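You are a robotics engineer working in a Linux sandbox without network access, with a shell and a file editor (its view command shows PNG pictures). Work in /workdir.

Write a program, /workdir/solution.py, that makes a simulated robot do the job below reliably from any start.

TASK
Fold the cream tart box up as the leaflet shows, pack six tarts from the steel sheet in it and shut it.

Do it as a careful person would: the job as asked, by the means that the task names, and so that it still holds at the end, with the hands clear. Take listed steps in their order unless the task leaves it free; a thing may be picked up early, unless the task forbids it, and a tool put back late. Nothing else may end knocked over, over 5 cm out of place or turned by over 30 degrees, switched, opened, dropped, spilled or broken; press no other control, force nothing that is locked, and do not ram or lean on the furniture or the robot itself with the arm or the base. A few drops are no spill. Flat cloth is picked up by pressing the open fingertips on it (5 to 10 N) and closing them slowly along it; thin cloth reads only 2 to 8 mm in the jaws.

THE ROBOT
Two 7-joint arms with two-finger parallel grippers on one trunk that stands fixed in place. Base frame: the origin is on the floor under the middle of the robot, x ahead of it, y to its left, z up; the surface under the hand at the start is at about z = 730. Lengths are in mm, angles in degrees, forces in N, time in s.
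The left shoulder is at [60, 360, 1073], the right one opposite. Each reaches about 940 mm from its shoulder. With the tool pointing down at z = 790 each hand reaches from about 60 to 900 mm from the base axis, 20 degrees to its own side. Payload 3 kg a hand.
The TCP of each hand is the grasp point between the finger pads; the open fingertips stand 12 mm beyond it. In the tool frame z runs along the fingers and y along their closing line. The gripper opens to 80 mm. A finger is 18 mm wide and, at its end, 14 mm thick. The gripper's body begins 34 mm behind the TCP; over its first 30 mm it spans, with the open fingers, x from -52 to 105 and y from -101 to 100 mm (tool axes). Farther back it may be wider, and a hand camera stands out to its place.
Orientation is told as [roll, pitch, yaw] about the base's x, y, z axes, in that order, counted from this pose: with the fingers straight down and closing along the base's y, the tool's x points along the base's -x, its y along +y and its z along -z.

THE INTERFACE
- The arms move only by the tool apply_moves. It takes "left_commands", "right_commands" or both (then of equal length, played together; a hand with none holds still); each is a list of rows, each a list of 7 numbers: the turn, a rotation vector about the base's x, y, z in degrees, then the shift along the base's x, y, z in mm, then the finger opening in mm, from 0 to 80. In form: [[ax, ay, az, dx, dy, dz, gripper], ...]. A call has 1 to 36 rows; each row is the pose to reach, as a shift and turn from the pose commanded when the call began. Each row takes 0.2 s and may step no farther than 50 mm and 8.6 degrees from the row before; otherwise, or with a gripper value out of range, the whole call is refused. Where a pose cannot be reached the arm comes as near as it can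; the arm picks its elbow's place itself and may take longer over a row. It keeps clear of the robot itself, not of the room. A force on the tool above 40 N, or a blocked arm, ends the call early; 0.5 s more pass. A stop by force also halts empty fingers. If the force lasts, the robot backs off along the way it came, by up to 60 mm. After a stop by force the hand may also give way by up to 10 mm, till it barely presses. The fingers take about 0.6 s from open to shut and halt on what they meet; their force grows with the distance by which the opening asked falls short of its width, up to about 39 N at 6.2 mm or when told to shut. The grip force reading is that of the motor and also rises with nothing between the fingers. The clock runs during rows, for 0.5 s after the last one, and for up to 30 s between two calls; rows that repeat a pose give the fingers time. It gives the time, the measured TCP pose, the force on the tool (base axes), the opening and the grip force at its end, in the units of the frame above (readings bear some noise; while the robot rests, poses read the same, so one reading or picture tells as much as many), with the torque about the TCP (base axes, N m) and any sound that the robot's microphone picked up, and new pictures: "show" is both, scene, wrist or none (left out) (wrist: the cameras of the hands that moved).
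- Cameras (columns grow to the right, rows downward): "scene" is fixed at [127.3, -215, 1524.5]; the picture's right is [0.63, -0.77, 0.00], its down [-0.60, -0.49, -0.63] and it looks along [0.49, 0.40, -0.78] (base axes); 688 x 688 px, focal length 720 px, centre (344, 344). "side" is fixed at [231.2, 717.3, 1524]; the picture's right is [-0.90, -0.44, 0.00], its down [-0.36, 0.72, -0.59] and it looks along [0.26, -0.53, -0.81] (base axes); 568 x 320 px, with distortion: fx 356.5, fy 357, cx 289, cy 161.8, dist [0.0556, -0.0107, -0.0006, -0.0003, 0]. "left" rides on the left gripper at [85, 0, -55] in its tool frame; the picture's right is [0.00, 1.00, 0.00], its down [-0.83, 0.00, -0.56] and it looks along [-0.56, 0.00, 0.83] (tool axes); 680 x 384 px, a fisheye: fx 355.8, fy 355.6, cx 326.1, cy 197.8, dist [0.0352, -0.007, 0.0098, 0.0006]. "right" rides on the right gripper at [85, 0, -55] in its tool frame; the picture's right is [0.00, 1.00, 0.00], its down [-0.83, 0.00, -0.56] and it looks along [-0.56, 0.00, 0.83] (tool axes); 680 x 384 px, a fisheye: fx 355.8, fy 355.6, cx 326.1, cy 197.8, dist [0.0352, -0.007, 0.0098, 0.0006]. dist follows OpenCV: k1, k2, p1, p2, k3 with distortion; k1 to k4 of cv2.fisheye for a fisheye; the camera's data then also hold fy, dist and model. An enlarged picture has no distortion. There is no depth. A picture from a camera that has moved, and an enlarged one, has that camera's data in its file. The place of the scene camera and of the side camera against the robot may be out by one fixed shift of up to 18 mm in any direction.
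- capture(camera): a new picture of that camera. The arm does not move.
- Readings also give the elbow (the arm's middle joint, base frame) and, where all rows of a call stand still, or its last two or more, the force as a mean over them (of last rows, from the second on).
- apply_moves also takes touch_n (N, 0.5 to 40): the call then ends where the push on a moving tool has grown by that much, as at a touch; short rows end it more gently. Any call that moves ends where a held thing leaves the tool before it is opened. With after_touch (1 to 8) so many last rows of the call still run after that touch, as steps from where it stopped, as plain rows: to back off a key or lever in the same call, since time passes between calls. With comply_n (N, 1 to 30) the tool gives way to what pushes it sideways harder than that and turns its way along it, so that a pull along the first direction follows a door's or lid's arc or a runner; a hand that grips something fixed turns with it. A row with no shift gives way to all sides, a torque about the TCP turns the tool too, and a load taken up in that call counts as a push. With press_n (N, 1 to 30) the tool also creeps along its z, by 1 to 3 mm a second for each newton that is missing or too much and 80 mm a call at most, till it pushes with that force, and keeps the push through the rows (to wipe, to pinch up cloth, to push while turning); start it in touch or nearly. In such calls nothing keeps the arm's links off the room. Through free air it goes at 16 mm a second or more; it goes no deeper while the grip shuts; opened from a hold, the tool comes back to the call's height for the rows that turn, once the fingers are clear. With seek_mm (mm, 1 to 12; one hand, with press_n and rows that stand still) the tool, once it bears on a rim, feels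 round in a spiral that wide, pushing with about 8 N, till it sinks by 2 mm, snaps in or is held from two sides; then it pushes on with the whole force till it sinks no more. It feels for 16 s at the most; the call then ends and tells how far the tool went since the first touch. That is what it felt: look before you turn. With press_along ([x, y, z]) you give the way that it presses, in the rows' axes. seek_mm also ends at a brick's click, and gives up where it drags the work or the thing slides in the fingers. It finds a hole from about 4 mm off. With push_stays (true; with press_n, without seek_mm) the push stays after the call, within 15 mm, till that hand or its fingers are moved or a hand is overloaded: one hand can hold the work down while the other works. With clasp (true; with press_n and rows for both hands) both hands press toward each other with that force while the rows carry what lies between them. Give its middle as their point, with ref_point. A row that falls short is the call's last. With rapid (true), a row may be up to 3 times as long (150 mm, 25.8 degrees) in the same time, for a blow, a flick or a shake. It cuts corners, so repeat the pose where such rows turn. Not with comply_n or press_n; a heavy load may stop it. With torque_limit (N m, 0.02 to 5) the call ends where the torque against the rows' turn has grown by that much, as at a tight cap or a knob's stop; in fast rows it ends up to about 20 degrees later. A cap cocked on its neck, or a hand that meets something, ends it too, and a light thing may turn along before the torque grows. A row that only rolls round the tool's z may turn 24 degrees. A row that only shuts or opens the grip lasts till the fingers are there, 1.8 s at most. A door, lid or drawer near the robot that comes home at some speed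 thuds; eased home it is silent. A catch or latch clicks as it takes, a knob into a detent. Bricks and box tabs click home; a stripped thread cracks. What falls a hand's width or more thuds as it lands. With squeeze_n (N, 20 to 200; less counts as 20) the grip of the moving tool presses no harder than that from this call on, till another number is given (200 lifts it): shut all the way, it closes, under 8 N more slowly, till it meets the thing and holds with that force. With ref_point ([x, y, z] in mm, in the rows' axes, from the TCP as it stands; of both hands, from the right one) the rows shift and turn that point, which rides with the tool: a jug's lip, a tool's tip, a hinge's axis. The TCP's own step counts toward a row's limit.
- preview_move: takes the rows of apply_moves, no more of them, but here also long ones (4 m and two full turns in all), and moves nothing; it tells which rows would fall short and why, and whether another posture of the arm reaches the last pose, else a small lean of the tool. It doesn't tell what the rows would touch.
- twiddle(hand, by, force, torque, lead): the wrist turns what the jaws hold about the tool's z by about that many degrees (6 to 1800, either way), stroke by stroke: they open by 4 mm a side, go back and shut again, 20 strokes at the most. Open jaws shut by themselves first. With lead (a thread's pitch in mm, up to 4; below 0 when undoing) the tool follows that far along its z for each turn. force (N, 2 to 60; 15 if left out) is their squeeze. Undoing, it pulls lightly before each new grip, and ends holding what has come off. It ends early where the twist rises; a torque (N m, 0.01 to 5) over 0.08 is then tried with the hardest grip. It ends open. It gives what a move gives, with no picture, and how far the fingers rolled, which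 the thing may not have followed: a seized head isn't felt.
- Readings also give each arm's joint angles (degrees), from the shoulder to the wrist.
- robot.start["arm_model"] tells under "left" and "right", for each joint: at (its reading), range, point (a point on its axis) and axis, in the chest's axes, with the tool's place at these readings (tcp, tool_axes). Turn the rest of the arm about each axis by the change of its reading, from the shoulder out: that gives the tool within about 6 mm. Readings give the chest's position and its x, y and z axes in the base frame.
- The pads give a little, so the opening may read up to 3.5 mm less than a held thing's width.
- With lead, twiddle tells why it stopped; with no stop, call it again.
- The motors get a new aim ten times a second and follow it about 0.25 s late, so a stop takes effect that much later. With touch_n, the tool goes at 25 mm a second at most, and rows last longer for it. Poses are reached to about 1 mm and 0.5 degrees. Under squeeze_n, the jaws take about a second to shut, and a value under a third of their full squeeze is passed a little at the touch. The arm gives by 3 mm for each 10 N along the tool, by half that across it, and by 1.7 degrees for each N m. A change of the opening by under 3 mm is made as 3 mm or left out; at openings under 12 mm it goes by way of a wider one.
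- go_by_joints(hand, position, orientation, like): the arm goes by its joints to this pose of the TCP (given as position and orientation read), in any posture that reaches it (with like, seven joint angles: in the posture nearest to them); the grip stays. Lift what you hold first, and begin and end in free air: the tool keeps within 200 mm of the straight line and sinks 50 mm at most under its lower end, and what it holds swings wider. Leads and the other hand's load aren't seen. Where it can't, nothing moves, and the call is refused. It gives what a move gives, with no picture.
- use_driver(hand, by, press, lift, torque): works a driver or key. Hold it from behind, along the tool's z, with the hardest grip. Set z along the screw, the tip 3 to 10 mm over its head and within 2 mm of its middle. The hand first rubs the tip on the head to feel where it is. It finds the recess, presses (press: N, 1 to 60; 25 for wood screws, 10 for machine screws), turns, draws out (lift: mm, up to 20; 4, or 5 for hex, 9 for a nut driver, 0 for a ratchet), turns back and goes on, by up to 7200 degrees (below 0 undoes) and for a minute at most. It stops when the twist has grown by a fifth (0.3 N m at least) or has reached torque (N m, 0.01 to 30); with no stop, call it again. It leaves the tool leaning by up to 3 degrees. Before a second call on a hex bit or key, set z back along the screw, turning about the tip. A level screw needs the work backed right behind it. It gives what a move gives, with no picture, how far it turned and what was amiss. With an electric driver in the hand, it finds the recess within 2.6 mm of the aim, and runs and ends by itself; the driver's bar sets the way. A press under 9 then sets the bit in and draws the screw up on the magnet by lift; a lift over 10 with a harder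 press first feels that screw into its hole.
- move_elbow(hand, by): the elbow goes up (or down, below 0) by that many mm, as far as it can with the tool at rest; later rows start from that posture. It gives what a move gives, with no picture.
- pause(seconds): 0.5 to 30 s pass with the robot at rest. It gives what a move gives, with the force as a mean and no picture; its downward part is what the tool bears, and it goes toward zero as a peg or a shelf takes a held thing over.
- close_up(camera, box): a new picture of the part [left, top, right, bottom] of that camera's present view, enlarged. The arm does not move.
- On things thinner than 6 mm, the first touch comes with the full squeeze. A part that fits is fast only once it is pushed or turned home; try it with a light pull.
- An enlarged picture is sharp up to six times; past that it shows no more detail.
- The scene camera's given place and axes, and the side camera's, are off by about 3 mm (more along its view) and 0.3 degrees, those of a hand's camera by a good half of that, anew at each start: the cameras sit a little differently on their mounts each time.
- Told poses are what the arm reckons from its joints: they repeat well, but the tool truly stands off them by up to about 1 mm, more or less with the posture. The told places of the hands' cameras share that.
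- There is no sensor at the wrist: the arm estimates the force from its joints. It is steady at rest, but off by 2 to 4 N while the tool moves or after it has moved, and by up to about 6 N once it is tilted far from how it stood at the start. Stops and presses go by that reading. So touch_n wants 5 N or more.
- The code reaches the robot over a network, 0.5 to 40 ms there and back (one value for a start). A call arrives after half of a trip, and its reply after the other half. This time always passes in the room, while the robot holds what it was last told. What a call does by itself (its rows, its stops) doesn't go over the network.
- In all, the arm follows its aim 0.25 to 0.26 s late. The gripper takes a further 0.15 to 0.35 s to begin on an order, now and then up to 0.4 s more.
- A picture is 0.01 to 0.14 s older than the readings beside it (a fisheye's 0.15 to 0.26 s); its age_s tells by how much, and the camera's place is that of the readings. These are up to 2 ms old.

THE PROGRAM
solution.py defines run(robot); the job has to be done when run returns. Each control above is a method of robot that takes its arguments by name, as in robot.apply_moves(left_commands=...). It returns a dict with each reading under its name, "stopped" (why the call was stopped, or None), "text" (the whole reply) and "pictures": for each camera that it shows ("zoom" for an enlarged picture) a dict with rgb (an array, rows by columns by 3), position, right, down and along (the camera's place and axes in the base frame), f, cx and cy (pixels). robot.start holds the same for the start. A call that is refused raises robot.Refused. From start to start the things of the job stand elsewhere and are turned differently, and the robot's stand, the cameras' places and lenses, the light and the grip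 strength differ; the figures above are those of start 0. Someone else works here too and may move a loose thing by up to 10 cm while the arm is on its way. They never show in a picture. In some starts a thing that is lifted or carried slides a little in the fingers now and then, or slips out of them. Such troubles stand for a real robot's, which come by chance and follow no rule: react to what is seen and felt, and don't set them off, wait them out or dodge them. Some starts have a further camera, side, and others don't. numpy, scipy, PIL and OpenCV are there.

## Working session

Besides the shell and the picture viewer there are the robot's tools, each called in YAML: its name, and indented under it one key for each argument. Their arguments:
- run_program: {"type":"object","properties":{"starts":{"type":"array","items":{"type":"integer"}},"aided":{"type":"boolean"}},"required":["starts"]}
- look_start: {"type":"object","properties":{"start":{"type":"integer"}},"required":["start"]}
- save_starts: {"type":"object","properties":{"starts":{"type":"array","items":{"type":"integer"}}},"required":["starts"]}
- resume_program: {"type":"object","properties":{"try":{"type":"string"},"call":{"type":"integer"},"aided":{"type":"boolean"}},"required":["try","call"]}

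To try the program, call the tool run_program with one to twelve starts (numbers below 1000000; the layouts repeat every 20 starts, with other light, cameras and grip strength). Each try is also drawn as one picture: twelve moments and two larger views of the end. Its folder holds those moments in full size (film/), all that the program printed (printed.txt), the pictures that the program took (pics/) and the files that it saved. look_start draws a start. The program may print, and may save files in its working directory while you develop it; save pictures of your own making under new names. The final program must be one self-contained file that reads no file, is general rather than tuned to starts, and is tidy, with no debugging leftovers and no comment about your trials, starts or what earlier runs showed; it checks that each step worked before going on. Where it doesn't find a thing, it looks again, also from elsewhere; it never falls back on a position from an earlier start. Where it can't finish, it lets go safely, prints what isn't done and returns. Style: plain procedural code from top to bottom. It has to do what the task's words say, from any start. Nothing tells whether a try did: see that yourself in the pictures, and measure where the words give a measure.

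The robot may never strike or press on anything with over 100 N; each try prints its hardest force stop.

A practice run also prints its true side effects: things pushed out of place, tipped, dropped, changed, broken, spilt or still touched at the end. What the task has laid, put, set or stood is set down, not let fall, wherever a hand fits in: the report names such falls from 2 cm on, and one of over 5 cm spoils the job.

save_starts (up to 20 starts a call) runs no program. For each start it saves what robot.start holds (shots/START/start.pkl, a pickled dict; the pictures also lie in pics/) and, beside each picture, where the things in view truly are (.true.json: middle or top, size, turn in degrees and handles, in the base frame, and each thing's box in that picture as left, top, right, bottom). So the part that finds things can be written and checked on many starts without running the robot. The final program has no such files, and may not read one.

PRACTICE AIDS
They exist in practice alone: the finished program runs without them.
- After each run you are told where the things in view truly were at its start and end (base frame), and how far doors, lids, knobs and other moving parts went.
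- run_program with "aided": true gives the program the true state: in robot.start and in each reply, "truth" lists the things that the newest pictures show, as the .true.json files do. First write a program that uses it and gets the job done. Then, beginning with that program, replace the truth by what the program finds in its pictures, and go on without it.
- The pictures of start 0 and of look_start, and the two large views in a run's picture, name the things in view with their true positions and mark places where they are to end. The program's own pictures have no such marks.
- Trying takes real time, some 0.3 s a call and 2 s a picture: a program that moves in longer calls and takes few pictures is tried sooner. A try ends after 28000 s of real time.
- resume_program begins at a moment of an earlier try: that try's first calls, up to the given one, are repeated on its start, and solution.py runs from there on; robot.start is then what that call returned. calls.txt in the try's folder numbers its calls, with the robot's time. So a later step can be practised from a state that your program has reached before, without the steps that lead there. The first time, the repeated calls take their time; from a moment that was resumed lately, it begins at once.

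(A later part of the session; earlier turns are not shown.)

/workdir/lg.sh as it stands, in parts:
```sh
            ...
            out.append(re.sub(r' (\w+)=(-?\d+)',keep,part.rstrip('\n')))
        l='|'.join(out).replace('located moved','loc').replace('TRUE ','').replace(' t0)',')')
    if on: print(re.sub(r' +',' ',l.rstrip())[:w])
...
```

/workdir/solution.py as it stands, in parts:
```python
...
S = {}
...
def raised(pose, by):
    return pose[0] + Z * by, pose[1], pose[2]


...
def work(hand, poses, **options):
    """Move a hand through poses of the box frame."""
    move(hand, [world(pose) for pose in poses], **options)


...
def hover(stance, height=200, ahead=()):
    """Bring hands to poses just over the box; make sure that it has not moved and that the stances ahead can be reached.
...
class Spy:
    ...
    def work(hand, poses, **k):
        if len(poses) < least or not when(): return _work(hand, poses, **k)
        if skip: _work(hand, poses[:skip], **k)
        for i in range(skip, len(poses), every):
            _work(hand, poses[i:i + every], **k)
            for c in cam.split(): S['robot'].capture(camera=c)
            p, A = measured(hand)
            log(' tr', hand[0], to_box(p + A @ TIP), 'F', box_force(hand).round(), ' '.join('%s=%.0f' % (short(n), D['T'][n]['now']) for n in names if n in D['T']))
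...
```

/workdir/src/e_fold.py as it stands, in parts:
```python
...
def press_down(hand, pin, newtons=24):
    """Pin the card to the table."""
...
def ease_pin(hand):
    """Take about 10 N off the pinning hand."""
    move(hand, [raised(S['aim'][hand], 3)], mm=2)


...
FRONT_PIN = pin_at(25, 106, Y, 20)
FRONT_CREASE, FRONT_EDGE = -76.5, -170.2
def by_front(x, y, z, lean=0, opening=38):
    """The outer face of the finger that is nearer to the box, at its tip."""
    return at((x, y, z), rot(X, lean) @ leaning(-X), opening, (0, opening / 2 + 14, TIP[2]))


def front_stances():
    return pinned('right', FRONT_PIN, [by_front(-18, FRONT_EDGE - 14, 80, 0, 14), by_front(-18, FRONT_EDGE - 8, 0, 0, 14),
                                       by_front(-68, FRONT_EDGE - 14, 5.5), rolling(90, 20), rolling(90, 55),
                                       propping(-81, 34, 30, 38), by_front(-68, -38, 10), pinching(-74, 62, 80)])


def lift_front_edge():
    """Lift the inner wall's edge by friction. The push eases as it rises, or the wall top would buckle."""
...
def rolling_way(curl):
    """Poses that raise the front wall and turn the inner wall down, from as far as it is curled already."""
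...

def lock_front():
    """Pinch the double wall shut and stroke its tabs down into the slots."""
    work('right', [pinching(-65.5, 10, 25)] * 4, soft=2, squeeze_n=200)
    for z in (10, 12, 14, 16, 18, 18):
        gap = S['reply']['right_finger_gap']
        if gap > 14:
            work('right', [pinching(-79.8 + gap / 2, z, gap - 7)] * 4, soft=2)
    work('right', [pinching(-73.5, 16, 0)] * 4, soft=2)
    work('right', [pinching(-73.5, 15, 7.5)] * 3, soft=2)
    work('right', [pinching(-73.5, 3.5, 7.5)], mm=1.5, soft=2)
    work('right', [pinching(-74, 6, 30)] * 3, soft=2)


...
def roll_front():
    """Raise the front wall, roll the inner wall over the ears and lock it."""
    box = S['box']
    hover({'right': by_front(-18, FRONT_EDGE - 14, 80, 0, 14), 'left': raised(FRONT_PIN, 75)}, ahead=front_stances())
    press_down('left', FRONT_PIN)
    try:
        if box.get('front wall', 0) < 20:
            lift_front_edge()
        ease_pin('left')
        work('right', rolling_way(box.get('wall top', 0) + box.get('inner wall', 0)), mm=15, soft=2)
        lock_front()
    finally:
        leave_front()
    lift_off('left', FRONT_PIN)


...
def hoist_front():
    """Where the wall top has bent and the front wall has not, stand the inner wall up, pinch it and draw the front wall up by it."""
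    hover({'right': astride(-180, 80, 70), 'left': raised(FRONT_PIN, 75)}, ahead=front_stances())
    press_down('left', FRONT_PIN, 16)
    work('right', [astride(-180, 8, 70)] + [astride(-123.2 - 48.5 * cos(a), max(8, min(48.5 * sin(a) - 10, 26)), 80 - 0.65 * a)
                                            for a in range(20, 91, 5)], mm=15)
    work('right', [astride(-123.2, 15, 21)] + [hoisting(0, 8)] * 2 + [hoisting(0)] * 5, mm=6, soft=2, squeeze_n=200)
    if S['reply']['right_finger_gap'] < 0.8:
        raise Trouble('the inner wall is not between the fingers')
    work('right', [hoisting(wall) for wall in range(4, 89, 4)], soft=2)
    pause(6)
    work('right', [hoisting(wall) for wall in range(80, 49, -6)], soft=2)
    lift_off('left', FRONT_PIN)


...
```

```bash
cd /workdir && for d in runs/143_*; do echo == $d; awk '/STEP 3/,/STEP 7/' $d/log.txt | grep "STEP\|stopped\|located" | sed -e 's/located moved//' -e 's/the force on the tool.*//' -e 's/(.*|//' -e 's/TRUE ([^)]*)//' | cut -c1-100 | awk '/STEP/{printf "\n  %s%s%s:", $5,$6,$7; next} {s=""; for(i=3;i<=NF;i++) if ($i ~ /^(ls|rs|lbe|rbe|lfe|rfe)=|stopped|^[0-9]+$/) s=s" "$i; printf " [%s ]", s}'; echo; done 2>&1 | cut -c1-260
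```

```text
== runs/143_start179

  rightbackear: [ rs=87 rfe=-13 rbe=-13 ls=86 lbe=-11 lfe=-11 ] [ rs=86 rfe=-13 rbe=85 ls=86 lbe=-11 lfe=-11 ] [ rs=86 rfe=-13 rbe=85 ls=86 lbe=-11 lfe=-11 ]
  leftbackear: [ stopped 15 ] [ stopped 15 ] [ rs=88 rfe=-11 rbe=85 ls=86 lbe=26 lfe=-11 ] [ rs=88 rfe=-11 rbe=85 ls=86 lbe=26 lfe=-11 ] [ rs=88 rfe=-11 rbe=85 ls=79 lbe=82 lfe=-11 ] [ rs=88 rfe=-11 rbe=85 ls=79 lbe=82 lfe=-11 ]
  rightfrontear: [ rs=87 rfe=-11 rbe=85 ls=87 lbe=82 lfe=-11 ] [ rs=84 rfe=82 rbe=85 ls=86 lbe=82 lfe=-11 ] [ rs=84 rfe=82 rbe=85 ls=86 lbe=82 lfe=-11 ]
  leftfrontear: [ rs=84 rfe=82 rbe=85 ls=87 lbe=82 lfe=-11 ] [ rs=83 rfe=82 rbe=85 ls=87 lbe=82 lfe=90 ] [ rs=83 rfe=82 rbe=85 ls=87 lbe=82 lfe=90 ]
  frontwall:
== runs/143_start180

  rightbackear: [ rs=85 rfe=-8 rbe=-9 lfe=-13 ls=87 lbe=-13 ] [ rs=83 rfe=-8 rbe=35 lfe=-13 ls=87 lbe=-13 ] [ rs=78 rfe=-8 rbe=80 lfe=-13 ls=87 lbe=-13 ] [ rs=78 rfe=-8 rbe=80 lfe=-13 ls=87 lbe=-13 ]
  leftbackear: [ rs=78 rfe=-8 rbe=80 lfe=-13 ls=82 lbe=31 ] [ rs=78 rfe=-8 rbe=80 lfe=-13 ls=86 lbe=87 ] [ rs=78 rfe=-8 rbe=80 lfe=-13 ls=86 lbe=87 ]
  rightfrontear: [ rs=78 rfe=-8 rbe=80 lfe=-13 ls=87 lbe=87 ] [ rs=85 rfe=43 rbe=80 lfe=-13 ls=87 lbe=87 ] [ rs=80 rfe=84 rbe=80 lfe=-13 ls=87 lbe=87 ] [ rs=80 rfe=84 rbe=80 lfe=-13 ls=87 lbe=87 ]
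  leftfrontear: [ rs=80 rfe=84 rbe=80 lfe=-13 ls=87 lbe=87 ] [ rs=80 rfe=84 rbe=80 lfe=60 ls=88 lbe=87 ] [ rs=80 rfe=84 rbe=80 lfe=84 ls=83 lbe=87 ] [ rs=80 rfe=84 rbe=80 lfe=84 ls=83 lbe=87 ]
  frontwall:
== runs/143_start181

  rightbackear: [ ls=87 lbe=-13 lfe=-13 rbe=92 rs=87 rfe=-13 ] [ ls=87 lbe=-13 lfe=-13 rbe=92 rs=87 rfe=-13 ]
  leftbackear: [ ls=87 lbe=-13 lfe=-13 rbe=92 rs=87 rfe=-13 ] [ stopped 13 ] [ stopped 13 ] [ ls=87 lbe=24 lfe=-13 rbe=92 rs=87 rfe=-12 ] [ ls=88 lbe=24 lfe=-13 rbe=92 rs=87 rfe=-12 ] [ stopped 15 ] [ stopped 15 ] [ ls=87 lbe=31 lfe=-13 rbe=92 rs=87 rfe=-12 ] 
  rightfrontear: [ ls=88 lbe=88 lfe=-13 rbe=92 rs=87 rfe=-12 ] [ ls=88 lbe=88 lfe=-13 rbe=91 rs=82 rfe=84 ] [ ls=88 lbe=88 lfe=-13 rbe=91 rs=82 rfe=84 ]
  leftfrontear: [ ls=88 lbe=88 lfe=-13 rbe=91 rs=82 rfe=84 ] [ ls=88 lbe=88 lfe=92 rbe=91 rs=82 rfe=84 ] [ ls=88 lbe=88 lfe=92 rbe=91 rs=82 rfe=84 ]
  frontwall:
== runs/143_start183

  rightbackear: [ lbe=-13 ls=87 lfe=-13 rbe=-16 rfe=-16 rs=88 ] [ lbe=-13 ls=87 lfe=-13 rbe=86 rfe=-16 rs=78 ] [ lbe=-13 ls=87 lfe=-13 rbe=86 rfe=-16 rs=78 ]
  leftbackear: [ lbe=88 ls=87 lfe=-13 rbe=86 rfe=-15 rs=78 ] [ lbe=88 ls=87 lfe=-13 rbe=86 rfe=-15 rs=78 ]
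  rightfrontear: [ lbe=88 ls=87 lfe=-13 rbe=86 rfe=82 rs=86 ] [ lbe=88 ls=87 lfe=-13 rbe=86 rfe=82 rs=86 ]
  leftfrontear: [ lbe=88 ls=87 lfe=-12 rbe=86 rfe=82 rs=89 ] [ lbe=88 ls=87 lfe=90 rbe=86 rfe=82 rs=88 ] [ lbe=88 ls=87 lfe=90 rbe=86 rfe=82 rs=88 ]
  frontwall:
== runs/143_start185

  rightbackear: [ lbe=-13 ls=87 lfe=-13 rfe=-13 rs=88 rbe=-13 ] [ lbe=-13 ls=87 lfe=-13 rfe=-13 rs=88 rbe=-13 ] [ lbe=-13 ls=87 lfe=-13 rfe=-13 rs=88 rbe=-13 ] [ lbe=-13 ls=87 lfe=-13 rfe=-13 rs=88 rbe=92 ] [ lbe=-13 ls=87 lfe=-13 rfe=-13 rs=88 rbe=92 ]
  leftbackear: [ lbe=-13 ls=87 lfe=-13 rfe=-13 rs=88 rbe=92 ] [ stopped 15 ] [ stopped 15 ] [ lbe=25 ls=87 lfe=-13 rfe=-12 rs=88 rbe=92 ] [ stopped 16 ] [ stopped 16 ] [ lbe=28 ls=87 lfe=-13 rfe=-10 rs=88 rbe=92 ] [ lbe=83 ls=80 lfe=-13 rfe=-10 rs=88 rbe=92 ] 
  rightfrontear: [ lbe=83 ls=80 lfe=-13 rfe=-10 rs=88 rbe=92 ] [ lbe=83 ls=81 lfe=-13 rfe=85 rs=80 rbe=92 ] [ lbe=83 ls=81 lfe=-13 rfe=85 rs=80 rbe=92 ]
  leftfrontear: [ lbe=83 ls=88 lfe=-13 rfe=85 rs=80 rbe=92 ] [ lbe=83 ls=88 lfe=90 rfe=85 rs=80 rbe=92 ] [ lbe=83 ls=88 lfe=90 rfe=85 rs=80 rbe=92 ]
  frontwall:
== runs/143_start186

  rightbackear: [ rs=87 rbe=-13 ls=87 lbe=-13 rfe=-13 lfe=-13 ] [ rs=87 rbe=96 ls=87 lbe=-13 rfe=-13 lfe=-13 ] [ rs=87 rbe=96 ls=87 lbe=-13 rfe=-13 lfe=-13 ]
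  leftbackear: [ stopped 17 ] [ stopped 17 ] [ rs=88 rbe=95 ls=87 lbe=27 rfe=-10 lfe=-13 ] [ rs=88 rbe=95 ls=80 lbe=82 rfe=-10 lfe=-13 ] [ rs=88 rbe=95 ls=80 lbe=82 rfe=-10 lfe=-13 ]
  rightfrontear: [ rs=88 rbe=95 ls=87 lbe=82 rfe=-10 lfe=-13 ] [ rs=80 rbe=95 ls=87 lbe=82 rfe=86 lfe=-13 ] [ rs=80 rbe=95 ls=87 lbe=82 rfe=86 lfe=-13 ]
  leftfrontear: [ rs=80 rbe=95 ls=87 lbe=82 rfe=86 lfe=-13 ] [ rs=80 rbe=95 ls=88 lbe=82 rfe=86 lfe=87 ] [ rs=80 rbe=95 ls=88 lbe=82 rfe=86 lfe=87 ]
  frontwall:
== runs/143_start188

  rightbackear: [ ls=87 lfe=-13 rs=88 lbe=-13 rfe=-13 rbe=-13 ] [ ls=87 lfe=-13 rs=87 lbe=-13 rfe=-13 rbe=95 ] [ ls=87 lfe=-13 rs=87 lbe=-13 rfe=-13 rbe=95 ]
  leftbackear: [ stopped 17 ] [ stopped 17 ] [ ls=87 lfe=-13 rs=88 lbe=26 rfe=-11 rbe=95 ] [ ls=80 lfe=-13 rs=88 lbe=82 rfe=-11 rbe=95 ] [ ls=80 lfe=-13 rs=88 lbe=82 rfe=-11 rbe=95 ]
  rightfrontear: [ ls=80 lfe=-13 rs=88 lbe=82 rfe=-11 rbe=95 ] [ ls=80 lfe=-13 rs=80 lbe=82 rfe=85 rbe=95 ] [ ls=80 lfe=-13 rs=80 lbe=82 rfe=85 rbe=95 ]
  leftfrontear: [ ls=80 lfe=-13 rs=88 lbe=82 rfe=85 rbe=95 ] [ ls=92 lfe=89 rs=88 lbe=82 rfe=84 rbe=95 ] [ ls=92 lfe=89 rs=88 lbe=82 rfe=84 rbe=95 ]
  frontwall:
== runs/143_start192

  rightbackear: [ lfe=-11 ls=87 rfe=-13 rs=87 rbe=-13 lbe=-12 ] [ lfe=-11 ls=87 rfe=-13 rs=87 rbe=90 lbe=-11 ] [ lfe=-11 ls=87 rfe=-13 rs=87 rbe=90 lbe=-11 ]
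  leftbackear: [ stopped 16 ] [ stopped 16 ] [ lfe=-11 ls=87 rfe=-10 rs=87 rbe=90 lbe=27 ] [ lfe=-11 ls=87 rfe=-10 rs=87 rbe=90 lbe=27 ] [ lfe=-11 ls=80 rfe=-10 rs=87 rbe=90 lbe=82 ] [ lfe=-11 ls=80 rfe=-10 rs=87 rbe=90 lbe=82 ]
  rightfrontear: [ lfe=-11 ls=87 rfe=-10 rs=87 rbe=90 lbe=82 ] [ lfe=-11 ls=87 rfe=86 rs=79 rbe=90 lbe=82 ] [ lfe=-11 ls=87 rfe=86 rs=79 rbe=90 lbe=82 ]
  leftfrontear: [ lfe=-11 ls=87 rfe=86 rs=79 rbe=90 lbe=82 ] [ lfe=90 ls=92 rfe=86 rs=79 rbe=90 lbe=82 ] [ lfe=90 ls=92 rfe=86 rs=79 rbe=90 lbe=82 ]
  frontwall:
== runs/143_start193

  rightbackear: [ ls=87 rs=89 lfe=-12 lbe=-12 rfe=-19 rbe=-19 ] [ ls=87 rs=89 lfe=-12 lbe=-12 rfe=-19 rbe=52 ] [ ls=87 rs=89 lfe=-12 lbe=-12 rfe=-19 rbe=89 ] [ ls=87 rs=89 lfe=-12 lbe=-12 rfe=-19 rbe=89 ]
  leftbackear: [ ls=87 rs=89 lfe=-12 lbe=73 rfe=-19 rbe=89 ] [ ls=79 rs=89 lfe=-12 lbe=83 rfe=-19 rbe=89 ] [ ls=79 rs=89 lfe=-12 lbe=83 rfe=-19 rbe=89 ]
  rightfrontear: [ ls=79 rs=89 lfe=-12 lbe=83 rfe=61 rbe=89 ] [ ls=79 rs=84 lfe=-12 lbe=83 rfe=84 rbe=89 ] [ ls=79 rs=84 lfe=-12 lbe=83 rfe=84 rbe=89 ]
  leftfrontear: [ ls=79 rs=89 lfe=-12 lbe=83 rfe=84 rbe=89 ] [ ls=85 rs=89 lfe=41 lbe=83 rfe=84 rbe=89 ] [ ls=82 rs=89 lfe=84 lbe=83 rfe=84 rbe=89 ] [ ls=82 rs=89 lfe=84 lbe=83 rfe=84 rbe=89 ]
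  frontwall:
== runs/143_start194

  rightbackear: [ lbe=-10 ls=86 rbe=-13 rs=87 rfe=-13 lfe=-10 ] [ lbe=-10 ls=86 rbe=85 rs=80 rfe=-13 lfe=-10 ] [ lbe=-10 ls=86 rbe=85 rs=80 rfe=-13 lfe=-10 ]
  leftbackear: [ stopped 17 ] [ stopped 17 ] [ lbe=28 ls=86 rbe=85 rs=80 rfe=-13 lfe=-10 ] [ lbe=28 ls=86 rbe=85 rs=80 rfe=-13 lfe=-10 ] [ lbe=83 ls=79 rbe=85 rs=80 rfe=-13 lfe=-10 ] [ lbe=83 ls=79 rbe=85 rs=80 rfe=-13 lfe=-10 ]
  rightfrontear: [ lbe=83 ls=86 rbe=85 rs=80 rfe=-13 lfe=-10 ] [ lbe=83 ls=86 rbe=85 rs=80 rfe=86 lfe=-10 ] [ lbe=83 ls=86 rbe=85 rs=80 rfe=86 lfe=-10 ]
  leftfrontear: [ lbe=83 ls=86 rbe=85 rs=80 rfe=86 lfe=-10 ] [ lbe=83 ls=87 rbe=85 rs=80 rfe=86 lfe=91 ] [ lbe=83 ls=87 rbe=85 rs=80 rfe=86 lfe=91 ]
  frontwall:
== runs/143_start195

  rightbackear: [ ls=87 lfe=-13 lbe=-13 rfe=-13 rs=87 rbe=-13 ] [ ls=87 lfe=-13 lbe=-13 rfe=-13 rs=88 rbe=90 ] [ ls=87 lfe=-13 lbe=-13 rfe=-13 rs=88 rbe=90 ]
  leftbackear: [ stopped 17 ] [ stopped 17 ] [ ls=87 lfe=-13 lbe=27 rfe=-10 rs=88 rbe=90 ] [ ls=80 lfe=-13 lbe=82 rfe=-10 rs=88 rbe=90 ] [ ls=80 lfe=-13 lbe=82 rfe=-10 rs=88 rbe=90 ]
  rightfrontear: [ ls=80 lfe=-13 lbe=82 rfe=-10 rs=88 rbe=90 ] [ ls=80 lfe=-13 lbe=82 rfe=87 rs=79 rbe=90 ] [ ls=80 lfe=-13 lbe=82 rfe=87 rs=79 rbe=90 ]
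  leftfrontear: [ ls=81 lfe=-13 lbe=82 rfe=87 rs=88 rbe=90 ] [ ls=88 lfe=88 lbe=82 rfe=87 rs=88 rbe=90 ] [ ls=88 lfe=88 lbe=82 rfe=87 rs=88 rbe=90 ]
  frontwall:
== runs/143_start199

  rightbackear: [ ls=87 lbe=-12 lfe=-12 rbe=-13 rfe=-13 rs=87 ] [ ls=87 lbe=-12 lfe=-12 rbe=92 rfe=-13 rs=88 ] [ ls=87 lbe=-12 lfe=-12 rbe=92 rfe=-13 rs=88 ]
  leftbackear: [ ls=87 lbe=35 lfe=-12 rbe=92 rfe=-10 rs=88 ] [ ls=87 lbe=35 lfe=-12 rbe=92 rfe=-10 rs=88 ] [ ls=80 lbe=83 lfe=-12 rbe=92 rfe=-10 rs=88 ] [ ls=80 lbe=83 lfe=-12 rbe=92 rfe=-10 rs=88 ]
  rightfrontear: [ ls=87 lbe=83 lfe=-11 rbe=92 rfe=-10 rs=87 ] [ ls=87 lbe=83 lfe=-11 rbe=92 rfe=87 rs=78 ] [ ls=87 lbe=83 lfe=-11 rbe=92 rfe=87 rs=78 ]
  leftfrontear: [ ls=87 lbe=83 lfe=-11 rbe=92 rfe=87 rs=78 ] [ ls=87 lbe=83 lfe=90 rbe=92 rfe=87 rs=78 ] [ ls=87 lbe=83 lfe=90 rbe=92 rfe=87 rs=78 ]
  frontwall:
```

```bash
cd /workdir && for d in runs/12[0-3]_*; do awk '/STEP 3/,/STEP 7/' $d/log.txt | awk -v d=$d '/STEP/{s=$5$6$7} /stopped/{print d, s, $1, $7, $8, $9}'; done; ls -d runs/12[0-3]_* | wc -l
```

```text
runs/121_start149 do_earrightfront 139 5 (right hand):
runs/121_start149 do_earrightfront 139 row 5 (right
runs/121_start149 do_earrightfront 155 5 (right hand):
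runs/121_start149 do_earrightfront 155 row 5 (right
runs/121_start149 do_earrightfront 171 5 (right hand):
runs/121_start149 do_earrightfront 171 row 5 (right
runs/121_start149 do_earrightfront 187 5 (right hand):
runs/121_start149 do_earrightfront 187 row 5 (right
runs/121_start149 do_earrightfront 203 5 (right hand):
runs/121_start149 do_earrightfront 203 row 5 (right
runs/121_start149 do_earrightfront 219 5 (right hand):
runs/121_start149 do_earrightfront 219 row 5 (right
runs/121_start149 do_earrightfront 235 5 (right hand):
runs/121_start149 do_earrightfront 235 row 5 (right
runs/121_start149 do_earrightfront 251 5 (right hand):
runs/121_start149 do_earrightfront 251 row 5 (right
runs/123_start165 rightfrontear 262 12 (left hand):
runs/123_start165 rightfrontear 262 row 12 (left
runs/123_start168 rightfrontear 179 12 (left hand):
runs/123_start168 rightfrontear 179 row 12 (left
35
```

```bash
cd /workdir && python3 - <<'E'
p='src/e_fold.py'; s=open(p).read()
old=s[s.index("    box = S['box']\n    hover({'right': by_front(-18, FRONT_EDGE - 14, 80"):s.index("        lock_front()\n")]
new='''    flat = S['box'].get('front wall', 0) < 20
    curl = 0 if flat else S['box']['wall top'] + S['box']['inner wall']
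    hover({'right': by_front(-18, FRONT_EDGE - 14, 80, 0, 14), 'left': raised(FRONT_PIN, 75)}, ahead=front_stances())
    press_down('left', FRONT_PIN)
    try:
        if flat:
            lift_front_edge()
        ease_pin('left')
        work('right', rolling_way(curl), mm=15, soft=2)
'''
s=s.replace(old,new)
s=s.replace('''"""Where the wall top has bent and the front wall has not, stand the inner wall up, pinch it and draw the front wall up by it."""''',
'''"""Where only the wall top has bent, stand the inner wall up, pinch it and draw the front wall up by it."""''')
open(p,'w').write(s)
E
./mk.sh src/[a-g]_*.py && diff old/solution_run134.py solution.py; python3 -m pyflakes solution.py 2>&1 | head; rm -rf src_ctx20a; cp -r src src_ctx20a; cp solution.py old/solution_run149.py
```

```text
1241a1242
>     """Lift the inner wall's edge by friction. The push eases as it rises, or the wall top would buckle."""
1243c1244,1246
<     radius = FRONT_CREASE - FRONT_EDGE - push_edge('right', by_front(-18, FRONT_EDGE, z, 0, 14), -Y)
---
>     depth = push_edge('right', by_front(-18, FRONT_EDGE, z, 0, 14), -Y)
>     heights = np.array([0.7, 2, 3.5, 5.5, 8, 11, 14, 18, 22, 26, 30, 35, 40, 45, 50])
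>     radii = FRONT_CREASE - FRONT_EDGE - np.interp(heights, [8, 35], [depth, min(depth, 10)])
1245c1248
<                    for h in (0.7, 2, 3.5, 5.5, 8, 11, 14, 18, 22, 26, 30, 35, 40, 45, 50)])
---
>                    for h, radius in zip(heights, radii)])
1312c1315,1316
<     box = S['box']
---
>     flat = S['box'].get('front wall', 0) < 20
>     curl = 0 if flat else S['box']['wall top'] + S['box']['inner wall']
1316c1320
<         if box.get('front wall', 0) < 20:
---
>         if flat:
1319c1323
<         work('right', rolling_way(box.get('wall top', 0) + box.get('inner wall', 0)), mm=15, soft=2)
---
>         work('right', rolling_way(curl), mm=15, soft=2)
1325a1330,1354
> def astride(y, z, opening):
>     """The inner edge of the rear fingertip, with the other finger beyond the inner wall."""
>     return at((-12, y, z), leaning(-X), opening, (0, -opening / 2, TIP[2]))
> 
> 
> def hoisting(wall, opening=0):
>     """The fingers on either side of the upright inner wall, with the front wall at an angle."""
>     return at((-12, FRONT_CREASE - 47.5 * cos(wall), 15 + 45 * sin(wall)), leaning(-X), opening)
> 
> 
> def hoist_front():
>     """Where only the wall top has bent, stand the inner wall up, pinch it and draw the front wall up by it."""
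>     hover({'right': astride(-180, 80, 70), 'left': raised(FRONT_PIN, 75)}, ahead=front_stances())
>     press_down('left', FRONT_PIN, 16)
>     work('right', [astride(-180, 8, 70)] + [astride(-123.2 - 48.5 * cos(a), max(8, min(48.5 * sin(a) - 10, 26)), 80 - 0.65 * a)
>                                             for a in range(20, 91, 5)], mm=15)
>     work('right', [astride(-123.2, 15, 21)] + [hoisting(0, 8)] * 2 + [hoisting(0)] * 5, mm=6, soft=2, squeeze_n=200)
>     if S['reply']['right_finger_gap'] < 0.8:
>         raise Trouble('the inner wall is not between the fingers')
>     work('right', [hoisting(wall) for wall in range(4, 89, 4)], soft=2)
>     pause(6)
>     work('right', [hoisting(wall) for wall in range(80, 49, -6)], soft=2)
>     lift_off('left', FRONT_PIN)
> 
> 
1680c1709
<                              (35, 0, 0), (20, 0, 0), (10, 0, 0), (0, 0, 0))]
---
>                              (35, 0, 0), (0, 45, 0), (0, 28, 0), (0, 0, 0))]
1688c1717,1718
<             attempt(front_stances(), [], FOLD_YAWS, roll_front)
---
>             buckled = S['box'].get('front wall', 0) < 20 < S['box'].get('wall top', 0)
>             attempt(front_stances(), [], FOLD_YAWS, hoist_front if buckled else roll_front)
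python3.13: No module named pyflakes
```

run_program:
  starts: [1035,1036,1037,1038,1040,1041,1042,1043,1045,1048,1053,1059]

```text
start 1035: the program ran to its end; ended at 1138 s after 639 calls; force stops 0; side effects: none; picture: runs/149_start1035/film.png
truly, at the start (base frame, mm): cream tart box middle [402.0, 233.0, 731.0], turned -4.0 degrees; tart middle [309.0, -163.0, 744.0], turned 114.0 degrees; cream tart box inside top [402.0, 235.0, 733.0], turned -4.0 degrees; tart middle [382.0, -164.0, 744.0], turned 164.0 degrees; tart middle [457.0, -92.0, 744.0], turned -171.0 degrees; tart middle [384.0, -90.0, 744.0], turned 139.0 degrees; tart middle [311.0, -89.0, 744.0], turned 89.0 degrees; tart middle [455.0, -166.0, 744.0], turned -146.0 degrees; leaflet middle [726.0, 234.0, 863.0], turned -95.0 degrees; cream tart box right side middle [516.0, 225.0, 731.0], turned to 0.0 degrees (shut 90.0, open 0.0); cream tart box right back ear middle [522.0, 323.0, 731.0], turned to 0.0 degrees (shut 90.0, open 0.0); cream tart box right front ear middle [508.0, 123.0, 731.0], turned to -0.0 degrees (shut 90.0, open 0.0); cream tart box back wall middle [409.0, 332.0, 731.0], turned to -0.0 degrees (shut 90.0, open 0.0); cream tart box front wall middle [395.0, 134.0, 731.0], turned to -0.0 degrees (shut 90.0, open 0.0); cream tart box right lid wing middle [519.0, 421.0, 731.0], turned to 0.0 degrees (shut 90.0, open 0.0); cream tart box wall top middle [393.0, 108.0, 731.0], turned to -0.0 degrees (shut 90.0, open 0.0)
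truly, at the end (base frame, mm): cream tart box middle [472.0, 230.0, 731.0], turned 15.0 degrees; tart middle [419.0, 244.0, 743.0], turned 89.0 degrees; cream tart box inside top [472.0, 231.0, 733.0], turned 15.0 degrees; tart middle [465.0, 257.0, 743.0], turned 138.0 degrees; tart middle [510.0, 268.0, 743.0], turned -171.0 degrees; tart middle [431.0, 198.0, 743.0], turned 112.0 degrees; tart middle [478.0, 209.0, 743.0], turned 164.0 degrees; tart middle [523.0, 220.0, 743.0], turned -147.0 degrees; cream tart box wall top middle [491.0, 158.0, 777.0], turned to 86.1 degrees (shut 90.0, open 0.0); cream tart box lid middle [470.0, 236.0, 773.0], turned to 95.1 degrees (shut 90.0, open 0.0); cream tart box inner wall middle [490.0, 162.0, 755.0], turned to 93.0 degrees (shut 90.0, open 0.0); cream tart box left front ear middle [430.0, 143.0, 754.0], turned to 89.6 degrees (shut 90.0, open 0.0); cream tart box front wall middle [491.0, 155.0, 754.0], turned to 89.4 degrees (shut 90.0, open 0.0); cream tart box lid flap middle [488.0, 167.0, 752.0], turned to 84.5 degrees (shut 90.0, open 0.0); cream tart box left lid wing middle [387.0, 213.0, 756.0], turned to 92.0 degrees (shut 90.0, open 0.0); cream tart box left side middle [384.0, 207.0, 754.0], turned to 90.0 degrees (shut 90.0, open 0.0)
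truly, parts that move: cream tart box right side turns from 90 (shut) to 0 (open) degrees: 0 at the start, 0 to 146.5 on the way, 89.6 at the end; cream tart box right back ear turns from 90 (shut) to 0 (open) degrees: 0 at the start, -27.9 to 148.8 on the way, 89.4 at the end; cream tart box right front ear turns from 90 (shut) to 0 (open) degrees: -0 at the start, -27.9 to 146.9 on the way, 89.6 at the end; cream tart box back wall turns from 90 (shut) to 0 (open) degrees: -0 at the start, -0.6 to 90.6 on the way, 87.4 at the end; cream tart box front wall turns from 90 (shut) to 0 (open) degrees: -0 at the start, -0 to 90.6 on the way, 89.4 at the end; cream tart box right lid wing turns from 90 (shut) to 0 (open) degrees: 0 at the start, 0 to 154.5 on the way, 92.1 at the end; cream tart box wall top turns from 90 (shut) to 0 (open) degrees: -0 at the start, -0 to 97.4 on the way, 86.1 at the end; cream tart box lid turns from 90 (shut) to 0 (open) degrees: 0 at the start, 0 to 95.1 on the way, 95.1 at the end
The box is folded, packed and shut.

start 1036: the program ran to its end; ended at 1076 s after 612 calls; force stops 0; side effects: none; picture: runs/149_start1036/film.png
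truly, at the start (base frame, mm): cream tart box middle [480.0, 106.0, 731.0], turned 11.0 degrees; tart middle [554.0, -132.0, 744.0], turned -18.0 degrees; cream tart box inside top [480.0, 107.0, 733.0], turned 11.0 degrees; tart middle [627.0, -136.0, 744.0], turned -68.0 degrees; tart middle [481.0, -128.0, 744.0], turned 32.0 degrees; tart middle [623.0, -210.0, 744.0], turned -93.0 degrees; tart middle [550.0, -206.0, 744.0], turned -43.0 degrees; tart middle [477.0, -202.0, 744.0], turned 7.0 degrees; basket middle [555.0, -425.0, 748.0], turned -90.0 degrees; steel sheet middle [552.0, -169.0, 734.0], turned 87.0 degrees; cream tart box right side middle [592.0, 127.0, 731.0], turned to 0.0 degrees (shut 90.0, open 0.0); cream tart box right back ear middle [574.0, 224.0, 731.0], turned to 0.0 degrees (shut 90.0, open 0.0); cream tart box right front ear middle [611.0, 27.0, 731.0], turned to -0.0 degrees (shut 90.0, open 0.0); leaflet middle [834.0, 83.0, 863.0], turned -100.0 degrees; cream tart box back wall middle [462.0, 203.0, 731.0], turned to -0.0 degrees (shut 90.0, open 0.0); cream tart box front wall middle [499.0, 8.0, 731.0], turned to -0.0 degrees (shut 90.0, open 0.0)
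truly, at the end (base frame, mm): cream tart box middle [566.0, 121.0, 731.0], turned 17.0 degrees; tart middle [514.0, 134.0, 743.0], turned 34.0 degrees; cream tart box inside top [566.0, 122.0, 733.0], turned 17.0 degrees; tart middle [559.0, 146.0, 743.0], turned -16.0 degrees; tart middle [602.0, 161.0, 743.0], turned -67.0 degrees; tart middle [526.0, 87.0, 743.0], turned 10.0 degrees; tart middle [572.0, 100.0, 743.0], turned -41.0 degrees; tart middle [617.0, 113.0, 743.0], turned -90.0 degrees; cream tart box wall top middle [587.0, 50.0, 777.0], turned to 85.9 degrees (shut 90.0, open 0.0); cream tart box lid middle [564.0, 127.0, 776.0], turned to 92.9 degrees (shut 90.0, open 0.0); cream tart box lid flap middle [585.0, 58.0, 758.0], turned to 86.6 degrees (shut 90.0, open 0.0); cream tart box inner wall middle [586.0, 54.0, 755.0], turned to 93.2 degrees (shut 90.0, open 0.0); cream tart box front wall middle [588.0, 47.0, 754.0], turned to 89.4 degrees (shut 90.0, open 0.0); cream tart box left lid wing middle [482.0, 100.0, 759.0], turned to 91.3 degrees (shut 90.0, open 0.0); cream tart box left side middle [478.0, 94.0, 754.0], turned to 89.9 degrees (shut 90.0, open 0.0); cream tart box right front ear middle [648.0, 68.0, 754.0], turned to 89.6 degrees (shut 90.0, open 0.0)
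truly, parts that move: cream tart box right side turns from 90 (shut) to 0 (open) degrees: 0 at the start, 0 to 144.7 on the way, 89.4 at the end; cream tart box right back ear turns from 90 (shut) to 0 (open) degrees: 0 at the start, -24.4 to 146.9 on the way, 89.4 at the end; cream tart box right front ear turns from 90 (shut) to 0 (open) degrees: -0 at the start, -24.4 to 148.3 on the way, 89.6 at the end; cream tart box back wall turns from 90 (shut) to 0 (open) degrees: -0 at the start, -0.5 to 90.6 on the way, 87.2 at the end; cream tart box front wall turns from 90 (shut) to 0 (open) degrees: -0 at the start, -0 to 90.6 on the way, 89.4 at the end; cream tart box lid flap turns from 90 (shut) to 0 (open) degrees: 0 at the start, 0 to 117.4 on the way, 86.6 at the end; cream tart box inner wall turns from 90 (shut) to 0 (open) degrees: 0 at the start, 0 to 108.9 on the way, 93.2 at the end; cream tart box right lid wing turns from 90 (shut) to 0 (open) degrees: 0 at the start, 0 to 152.7 on the way, 91.1 at the end
The box is folded, packed and shut.

start 1037: the program ran to its end; ended at 975 s after 557 calls; force stops 0; side effects: none; picture: runs/149_start1037/film.png
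truly, at the start (base frame, mm): cream tart box middle [511.0, 65.0, 731.0], turned 25.0 degrees; tart middle [413.0, -176.0, 744.0], turned 83.0 degrees; cream tart box inside top [510.0, 66.0, 733.0], turned 25.0 degrees; tart middle [485.0, -185.0, 744.0], turned 133.0 degrees; tart middle [548.0, -268.0, 744.0], turned -152.0 degrees; tart middle [558.0, -195.0, 744.0], turned -177.0 degrees; tart middle [403.0, -249.0, 744.0], turned 108.0 degrees; tart middle [476.0, -259.0, 744.0], turned 158.0 degrees; basket middle [505.0, -475.0, 748.0], turned -90.0 degrees; cream tart box back wall middle [469.0, 155.0, 731.0], turned to -0.0 degrees (shut 90.0, open 0.0); cream tart box right back ear middle [572.0, 203.0, 731.0], turned to 0.0 degrees (shut 90.0, open 0.0); cream tart box right side middle [614.0, 114.0, 731.0], turned to 0.0 degrees (shut 90.0, open 0.0); cream tart box right lid wing middle [521.0, 287.0, 731.0], turned to 0.0 degrees (shut 90.0, open 0.0); cream tart box lid middle [429.0, 240.0, 731.0], turned to 0.0 degrees (shut 90.0, open 0.0); cream tart box front wall middle [554.0, -25.0, 731.0], turned to -0.0 degrees (shut 90.0, open 0.0); cream tart box right front ear middle [658.0, 22.0, 731.0], turned to -0.0 degrees (shut 90.0, open 0.0)
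truly, at the end (base frame, mm): cream tart box middle [522.0, 190.0, 731.0], turned 19.0 degrees; tart middle [469.0, 201.0, 743.0], turned 80.0 degrees; cream tart box inside top [522.0, 192.0, 733.0], turned 19.0 degrees; tart middle [513.0, 217.0, 743.0], turned 130.0 degrees; tart middle [558.0, 232.0, 743.0], turned 179.0 degrees; tart middle [485.0, 155.0, 743.0], turned 105.0 degrees; tart middle [529.0, 171.0, 743.0], turned 154.0 degrees; tart middle [573.0, 185.0, 743.0], turned -156.0 degrees; cream tart box wall top middle [547.0, 121.0, 777.0], turned to 85.8 degrees (shut 90.0, open 0.0); cream tart box lid middle [520.0, 197.0, 776.0], turned to 93.0 degrees (shut 90.0, open 0.0); cream tart box lid flap middle [544.0, 128.0, 758.0], turned to 86.5 degrees (shut 90.0, open 0.0); cream tart box left front ear middle [487.0, 100.0, 754.0], turned to 89.6 degrees (shut 90.0, open 0.0); cream tart box inner wall middle [545.0, 124.0, 755.0], turned to 93.2 degrees (shut 90.0, open 0.0); cream tart box front wall middle [548.0, 117.0, 754.0], turned to 89.4 degrees (shut 90.0, open 0.0); cream tart box left side middle [436.0, 160.0, 754.0], turned to 90.1 degrees (shut 90.0, open 0.0); cream tart box right back ear middle [561.0, 281.0, 754.0], turned to 89.3 degrees (shut 90.0, open 0.0)
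truly, parts that move: cream tart box back wall turns from 90 (shut) to 0 (open) degrees: -0 at the start, -0.3 to 90.6 on the way, 87.2 at the end; cream tart box right back ear turns from 90 (shut) to 0 (open) degrees: 0 at the start, -23.9 to 150 on the way, 89.3 at the end; cream tart box right side turns from 90 (shut) to 0 (open) degrees: 0 at the start, 0 to 144.6 on the way, 89.4 at the end; cream tart box right lid wing turns from 90 (shut) to 0 (open) degrees: 0 at the start, 0 to 153 on the way, 91.2 at the end; cream tart box lid turns from 90 (shut) to 0 (open) degrees: 0 at the start, 0 to 93 on the way, 93 at the end; cream tart box front wall turns from 90 (shut) to 0 (open) degrees: -0 at the start, -0 to 90.6 on the way, 89.4 at the end; cream tart box right front ear turns from 90 (shut) to 0 (open) degrees: -0 at the start, -24 to 147.6 on the way, 89.6 at the end; cream tart box left front ear turns from 90 (shut) to 0 (open) degrees: -0 at the start, -36.6 to 146.7 on the way, 89.6 at the end
The box is folded, packed and shut.

start 1038: the program ran to its end; ended at 1076 s after 610 calls; force stops 0; side effects: none; picture: runs/149_start1038/film.png
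truly, at the start (base frame, mm): cream tart box middle [543.0, 276.0, 731.0], turned 11.0 degrees; tart middle [590.0, 5.0, 744.0], turned -94.0 degrees; cream tart box inside top [543.0, 278.0, 733.0], turned 11.0 degrees; tart middle [645.0, -84.0, 744.0], turned -119.0 degrees; tart middle [628.0, -155.0, 744.0], turned -169.0 degrees; tart middle [662.0, -13.0, 744.0], turned -69.0 degrees; tart middle [573.0, -66.0, 744.0], turned -144.0 degrees; tart middle [556.0, -137.0, 744.0], turned 166.0 degrees; steel sheet middle [609.0, -75.0, 734.0], turned -14.0 degrees; cream tart box front wall middle [562.0, 179.0, 731.0], turned to -0.0 degrees (shut 90.0, open 0.0); cream tart box left side middle [431.0, 254.0, 731.0], turned to 0.0 degrees (shut 90.0, open 0.0); cream tart box wall top middle [568.0, 154.0, 731.0], turned to -0.0 degrees (shut 90.0, open 0.0); cream tart box left front ear middle [451.0, 154.0, 731.0], turned to -0.0 degrees (shut 90.0, open 0.0); cream tart box inner wall middle [573.0, 129.0, 731.0], turned to 0.0 degrees (shut 90.0, open 0.0); cream tart box back wall middle [523.0, 374.0, 731.0], turned to -0.0 degrees (shut 90.0, open 0.0); basket middle [555.0, -325.0, 748.0], turned -90.0 degrees
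truly, at the end (base frame, mm): cream tart box middle [467.0, 225.0, 731.0], turned 12.0 degrees; cream tart box inside top [467.0, 227.0, 733.0], turned 12.0 degrees; tart middle [460.0, 252.0, 743.0], turned -72.0 degrees; tart middle [424.0, 195.0, 743.0], turned -122.0 degrees; tart middle [471.0, 204.0, 743.0], turned 164.0 degrees; tart middle [515.0, 215.0, 743.0], turned -172.0 degrees; cream tart box wall top middle [483.0, 153.0, 777.0], turned to 86.8 degrees (shut 90.0, open 0.0); cream tart box lid middle [466.0, 232.0, 775.0], turned to 93.7 degrees (shut 90.0, open 0.0); cream tart box lid flap middle [481.0, 161.0, 756.0], turned to 85.9 degrees (shut 90.0, open 0.0); cream tart box inner wall middle [482.0, 157.0, 755.0], turned to 92.3 degrees (shut 90.0, open 0.0); cream tart box front wall middle [483.0, 150.0, 754.0], turned to 89.4 degrees (shut 90.0, open 0.0); cream tart box left front ear middle [421.0, 140.0, 754.0], turned to 89.6 degrees (shut 90.0, open 0.0); cream tart box left lid wing middle [381.0, 211.0, 758.0], turned to 91.1 degrees (shut 90.0, open 0.0); cream tart box left side middle [378.0, 206.0, 754.0], turned to 89.9 degrees (shut 90.0, open 0.0); cream tart box right lid wing middle [550.0, 247.0, 758.0], turned to 92.6 degrees (shut 90.0, open 0.0); cream tart box back wall middle [451.0, 301.0, 754.0], turned to 87.3 degrees (shut 90.0, open 0.0)
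truly, parts that move: cream tart box front wall turns from 90 (shut) to 0 (open) degrees: -0 at the start, -0 to 90.6 on the way, 89.4 at the end; cream tart box left side turns from 90 (shut) to 0 (open) degrees: 0 at the start, -0.1 to 146.6 on the way, 89.9 at the end; cream tart box wall top turns from 90 (shut) to 0 (open) degrees: -0 at the start, -0.1 to 97.3 on the way, 86.8 at the end; cream tart box left front ear turns from 90 (shut) to 0 (open) degrees: -0 at the start, -27.9 to 144.9 on the way, 89.6 at the end; cream tart box inner wall turns from 90 (shut) to 0 (open) degrees: 0 at the start, 0 to 104.1 on the way, 92.3 at the end; cream tart box back wall turns from 90 (shut) to 0 (open) degrees: -0 at the start, -0.4 to 90.6 on the way, 87.3 at the end; cream tart box lid turns from 90 (shut) to 0 (open) degrees: 0 at the start, 0 to 93.7 on the way, 93.7 at the end; cream tart box left lid wing turns from 90 (shut) to 0 (open) degrees: 0 at the start, -0.1 to 152.8 on the way, 91.1 at the end
Trouble: the box seems to have moved
The box is folded, packed and shut.

start 1040: the program ran to its end; ended at 1111 s after 623 calls; force stops 0; side effects: none; picture: runs/149_start1040/film.png
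truly, at the start (base frame, mm): cream tart box middle [540.0, 284.0, 731.0], turned -22.0 degrees; tart middle [479.0, 15.0, 744.0], turned 94.0 degrees; cream tart box inside top [541.0, 286.0, 733.0], turned -22.0 degrees; tart middle [557.0, -53.0, 744.0], turned 169.0 degrees; tart middle [484.0, -59.0, 744.0], turned 119.0 degrees; tart middle [630.0, -48.0, 744.0], turned -141.0 degrees; tart middle [624.0, 26.0, 744.0], turned -166.0 degrees; tart middle [552.0, 20.0, 744.0], turned 144.0 degrees; cream tart box left side middle [434.0, 327.0, 731.0], turned to 0.0 degrees (shut 90.0, open 0.0); cream tart box back wall middle [577.0, 376.0, 731.0], turned to -0.0 degrees (shut 90.0, open 0.0); cream tart box left back ear middle [472.0, 418.0, 731.0], turned to 0.0 degrees (shut 90.0, open 0.0); cream tart box front wall middle [502.0, 192.0, 731.0], turned to -0.0 degrees (shut 90.0, open 0.0); cream tart box left front ear middle [396.0, 233.0, 731.0], turned to -0.0 degrees (shut 90.0, open 0.0); cream tart box wall top middle [493.0, 168.0, 731.0], turned to -0.0 degrees (shut 90.0, open 0.0); cream tart box right side middle [646.0, 241.0, 731.0], turned to 0.0 degrees (shut 90.0, open 0.0); cream tart box lid middle [613.0, 463.0, 731.0], turned to 0.0 degrees (shut 90.0, open 0.0)
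truly, at the end (base frame, mm): cream tart box middle [541.0, 183.0, 731.0], turned 15.0 degrees; tart middle [487.0, 198.0, 743.0], turned -164.0 degrees; cream tart box inside top [540.0, 184.0, 733.0], turned 15.0 degrees; tart middle [535.0, 210.0, 743.0], turned 145.0 degrees; tart middle [579.0, 223.0, 743.0], turned 94.0 degrees; tart middle [501.0, 150.0, 743.0], turned -141.0 degrees; tart middle [547.0, 162.0, 743.0], turned 170.0 degrees; tart middle [592.0, 174.0, 743.0], turned 119.0 degrees; cream tart box wall top middle [560.0, 112.0, 777.0], turned to 85.4 degrees (shut 90.0, open 0.0); cream tart box lid middle [539.0, 189.0, 773.0], turned to 95.0 degrees (shut 90.0, open 0.0); cream tart box inner wall middle [559.0, 115.0, 755.0], turned to 93.6 degrees (shut 90.0, open 0.0); cream tart box left front ear middle [499.0, 96.0, 754.0], turned to 89.6 degrees (shut 90.0, open 0.0); cream tart box front wall middle [561.0, 109.0, 754.0], turned to 89.4 degrees (shut 90.0, open 0.0); cream tart box lid flap middle [558.0, 120.0, 752.0], turned to 84.7 degrees (shut 90.0, open 0.0); cream tart box left lid wing middle [456.0, 165.0, 756.0], turned to 90.9 degrees (shut 90.0, open 0.0); cream tart box left side middle [452.0, 159.0, 754.0], turned to 89.9 degrees (shut 90.0, open 0.0)
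truly, parts that move: cream tart box left side turns from 90 (shut) to 0 (open) degrees: 0 at the start, -0.1 to 145.6 on the way, 89.9 at the end; cream tart box back wall turns from 90 (shut) to 0 (open) degrees: -0 at the start, -0.8 to 90.6 on the way, 87.7 at the end; cream tart box left back ear turns from 90 (shut) to 0 (open) degrees: 0 at the start, -26.9 to 146.9 on the way, 89.4 at the end; cream tart box front wall turns from 90 (shut) to 0 (open) degrees: -0 at the start, -0 to 90.6 on the way, 89.4 at the end; cream tart box left front ear turns from 90 (shut) to 0 (open) degrees: -0 at the start, -26.9 to 145.3 on the way, 89.6 at the end; cream tart box wall top turns from 90 (shut) to 0 (open) degrees: -0 at the start, -0.1 to 97.7 on the way, 85.4 at the end; cream tart box right side turns from 90 (shut) to 0 (open) degrees: 0 at the start, 0 to 145.8 on the way, 89.6 at the end; cream tart box lid turns from 90 (shut) to 0 (open) degrees: 0 at the start, -0.4 to 95 on the way, 95 at the end
The box is folded, packed and shut.

start 1041: the program ran to its end; ended at 964 s after 565 calls; force stops 0; side effects: none; picture: runs/149_start1041/film.png
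truly, at the start (base frame, mm): cream tart box middle [488.0, 308.0, 731.0], turned 43.0 degrees; tart middle [587.0, 66.0, 744.0], turned -149.0 degrees; cream tart box inside top [487.0, 310.0, 733.0], turned 43.0 degrees; tart middle [451.0, 14.0, 744.0], turned 111.0 degrees; tart middle [477.0, -55.0, 744.0], turned 136.0 degrees; tart middle [545.0, -29.0, 744.0], turned -174.0 degrees; tart middle [519.0, 40.0, 744.0], turned 161.0 degrees; tart middle [613.0, -3.0, 744.0], turned -124.0 degrees; cream tart box left side middle [404.0, 231.0, 731.0], turned to 0.0 degrees (shut 90.0, open 0.0); cream tart box front wall middle [555.0, 235.0, 731.0], turned to -0.0 degrees (shut 90.0, open 0.0); cream tart box left front ear middle [473.0, 156.0, 731.0], turned to -0.0 degrees (shut 90.0, open 0.0); cream tart box wall top middle [573.0, 216.0, 731.0], turned to -0.0 degrees (shut 90.0, open 0.0); cream tart box back wall middle [421.0, 382.0, 731.0], turned to -0.0 degrees (shut 90.0, open 0.0); cream tart box left back ear middle [337.0, 304.0, 731.0], turned to 0.0 degrees (shut 90.0, open 0.0); cream tart box inner wall middle [590.0, 197.0, 731.0], turned to 0.0 degrees (shut 90.0, open 0.0); cream tart box right side middle [572.0, 386.0, 731.0], turned to 0.0 degrees (shut 90.0, open 0.0)
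truly, at the end (base frame, mm): cream tart box middle [495.0, 214.0, 731.0], turned 14.0 degrees; tart middle [443.0, 228.0, 743.0], turned -150.0 degrees; cream tart box inside top [495.0, 215.0, 733.0], turned 14.0 degrees; tart middle [487.0, 241.0, 743.0], turned 160.0 degrees; tart middle [533.0, 252.0, 743.0], turned 110.0 degrees; tart middle [455.0, 180.0, 743.0], turned -125.0 degrees; tart middle [499.0, 192.0, 743.0], turned -174.0 degrees; tart middle [545.0, 204.0, 743.0], turned 135.0 degrees; cream tart box wall top middle [513.0, 143.0, 777.0], turned to 86.8 degrees (shut 90.0, open 0.0); cream tart box lid middle [493.0, 221.0, 776.0], turned to 93.1 degrees (shut 90.0, open 0.0); cream tart box lid flap middle [511.0, 151.0, 757.0], turned to 86.4 degrees (shut 90.0, open 0.0); cream tart box inner wall middle [512.0, 146.0, 755.0], turned to 92.3 degrees (shut 90.0, open 0.0); cream tart box front wall middle [514.0, 139.0, 754.0], turned to 89.4 degrees (shut 90.0, open 0.0); cream tart box left front ear middle [452.0, 127.0, 754.0], turned to 89.6 degrees (shut 90.0, open 0.0); cream tart box left lid wing middle [410.0, 196.0, 759.0], turned to 91.4 degrees (shut 90.0, open 0.0); cream tart box left side middle [406.0, 191.0, 754.0], turned to 89.9 degrees (shut 90.0, open 0.0)
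truly, parts that move: cream tart box left side turns from 90 (shut) to 0 (open) degrees: 0 at the start, 0 to 146.5 on the way, 89.9 at the end; cream tart box front wall turns from 90 (shut) to 0 (open) degrees: -0 at the start, -0 to 90.6 on the way, 89.4 at the end; cream tart box left front ear turns from 90 (shut) to 0 (open) degrees: -0 at the start, -27.9 to 144.9 on the way, 89.6 at the end; cream tart box wall top turns from 90 (shut) to 0 (open) degrees: -0 at the start, -0.1 to 97.5 on the way, 86.8 at the end; cream tart box back wall turns from 90 (shut) to 0 (open) degrees: -0 at the start, -0.2 to 90.6 on the way, 87.2 at the end; cream tart box left back ear turns from 90 (shut) to 0 (open) degrees: 0 at the start, -27.9 to 154.3 on the way, 89.7 at the end; cream tart box inner wall turns from 90 (shut) to 0 (open) degrees: 0 at the start, 0 to 109.3 on the way, 92.3 at the end; cream tart box right side turns from 90 (shut) to 0 (open) degrees: 0 at the start, 0 to 146.4 on the way, 89.4 at the end
The box is folded, packed and shut.

start 1042: the program ran to its end; ended at 1072 s after 612 calls; force stops 0; side effects: none; picture: runs/149_start1042/film.png
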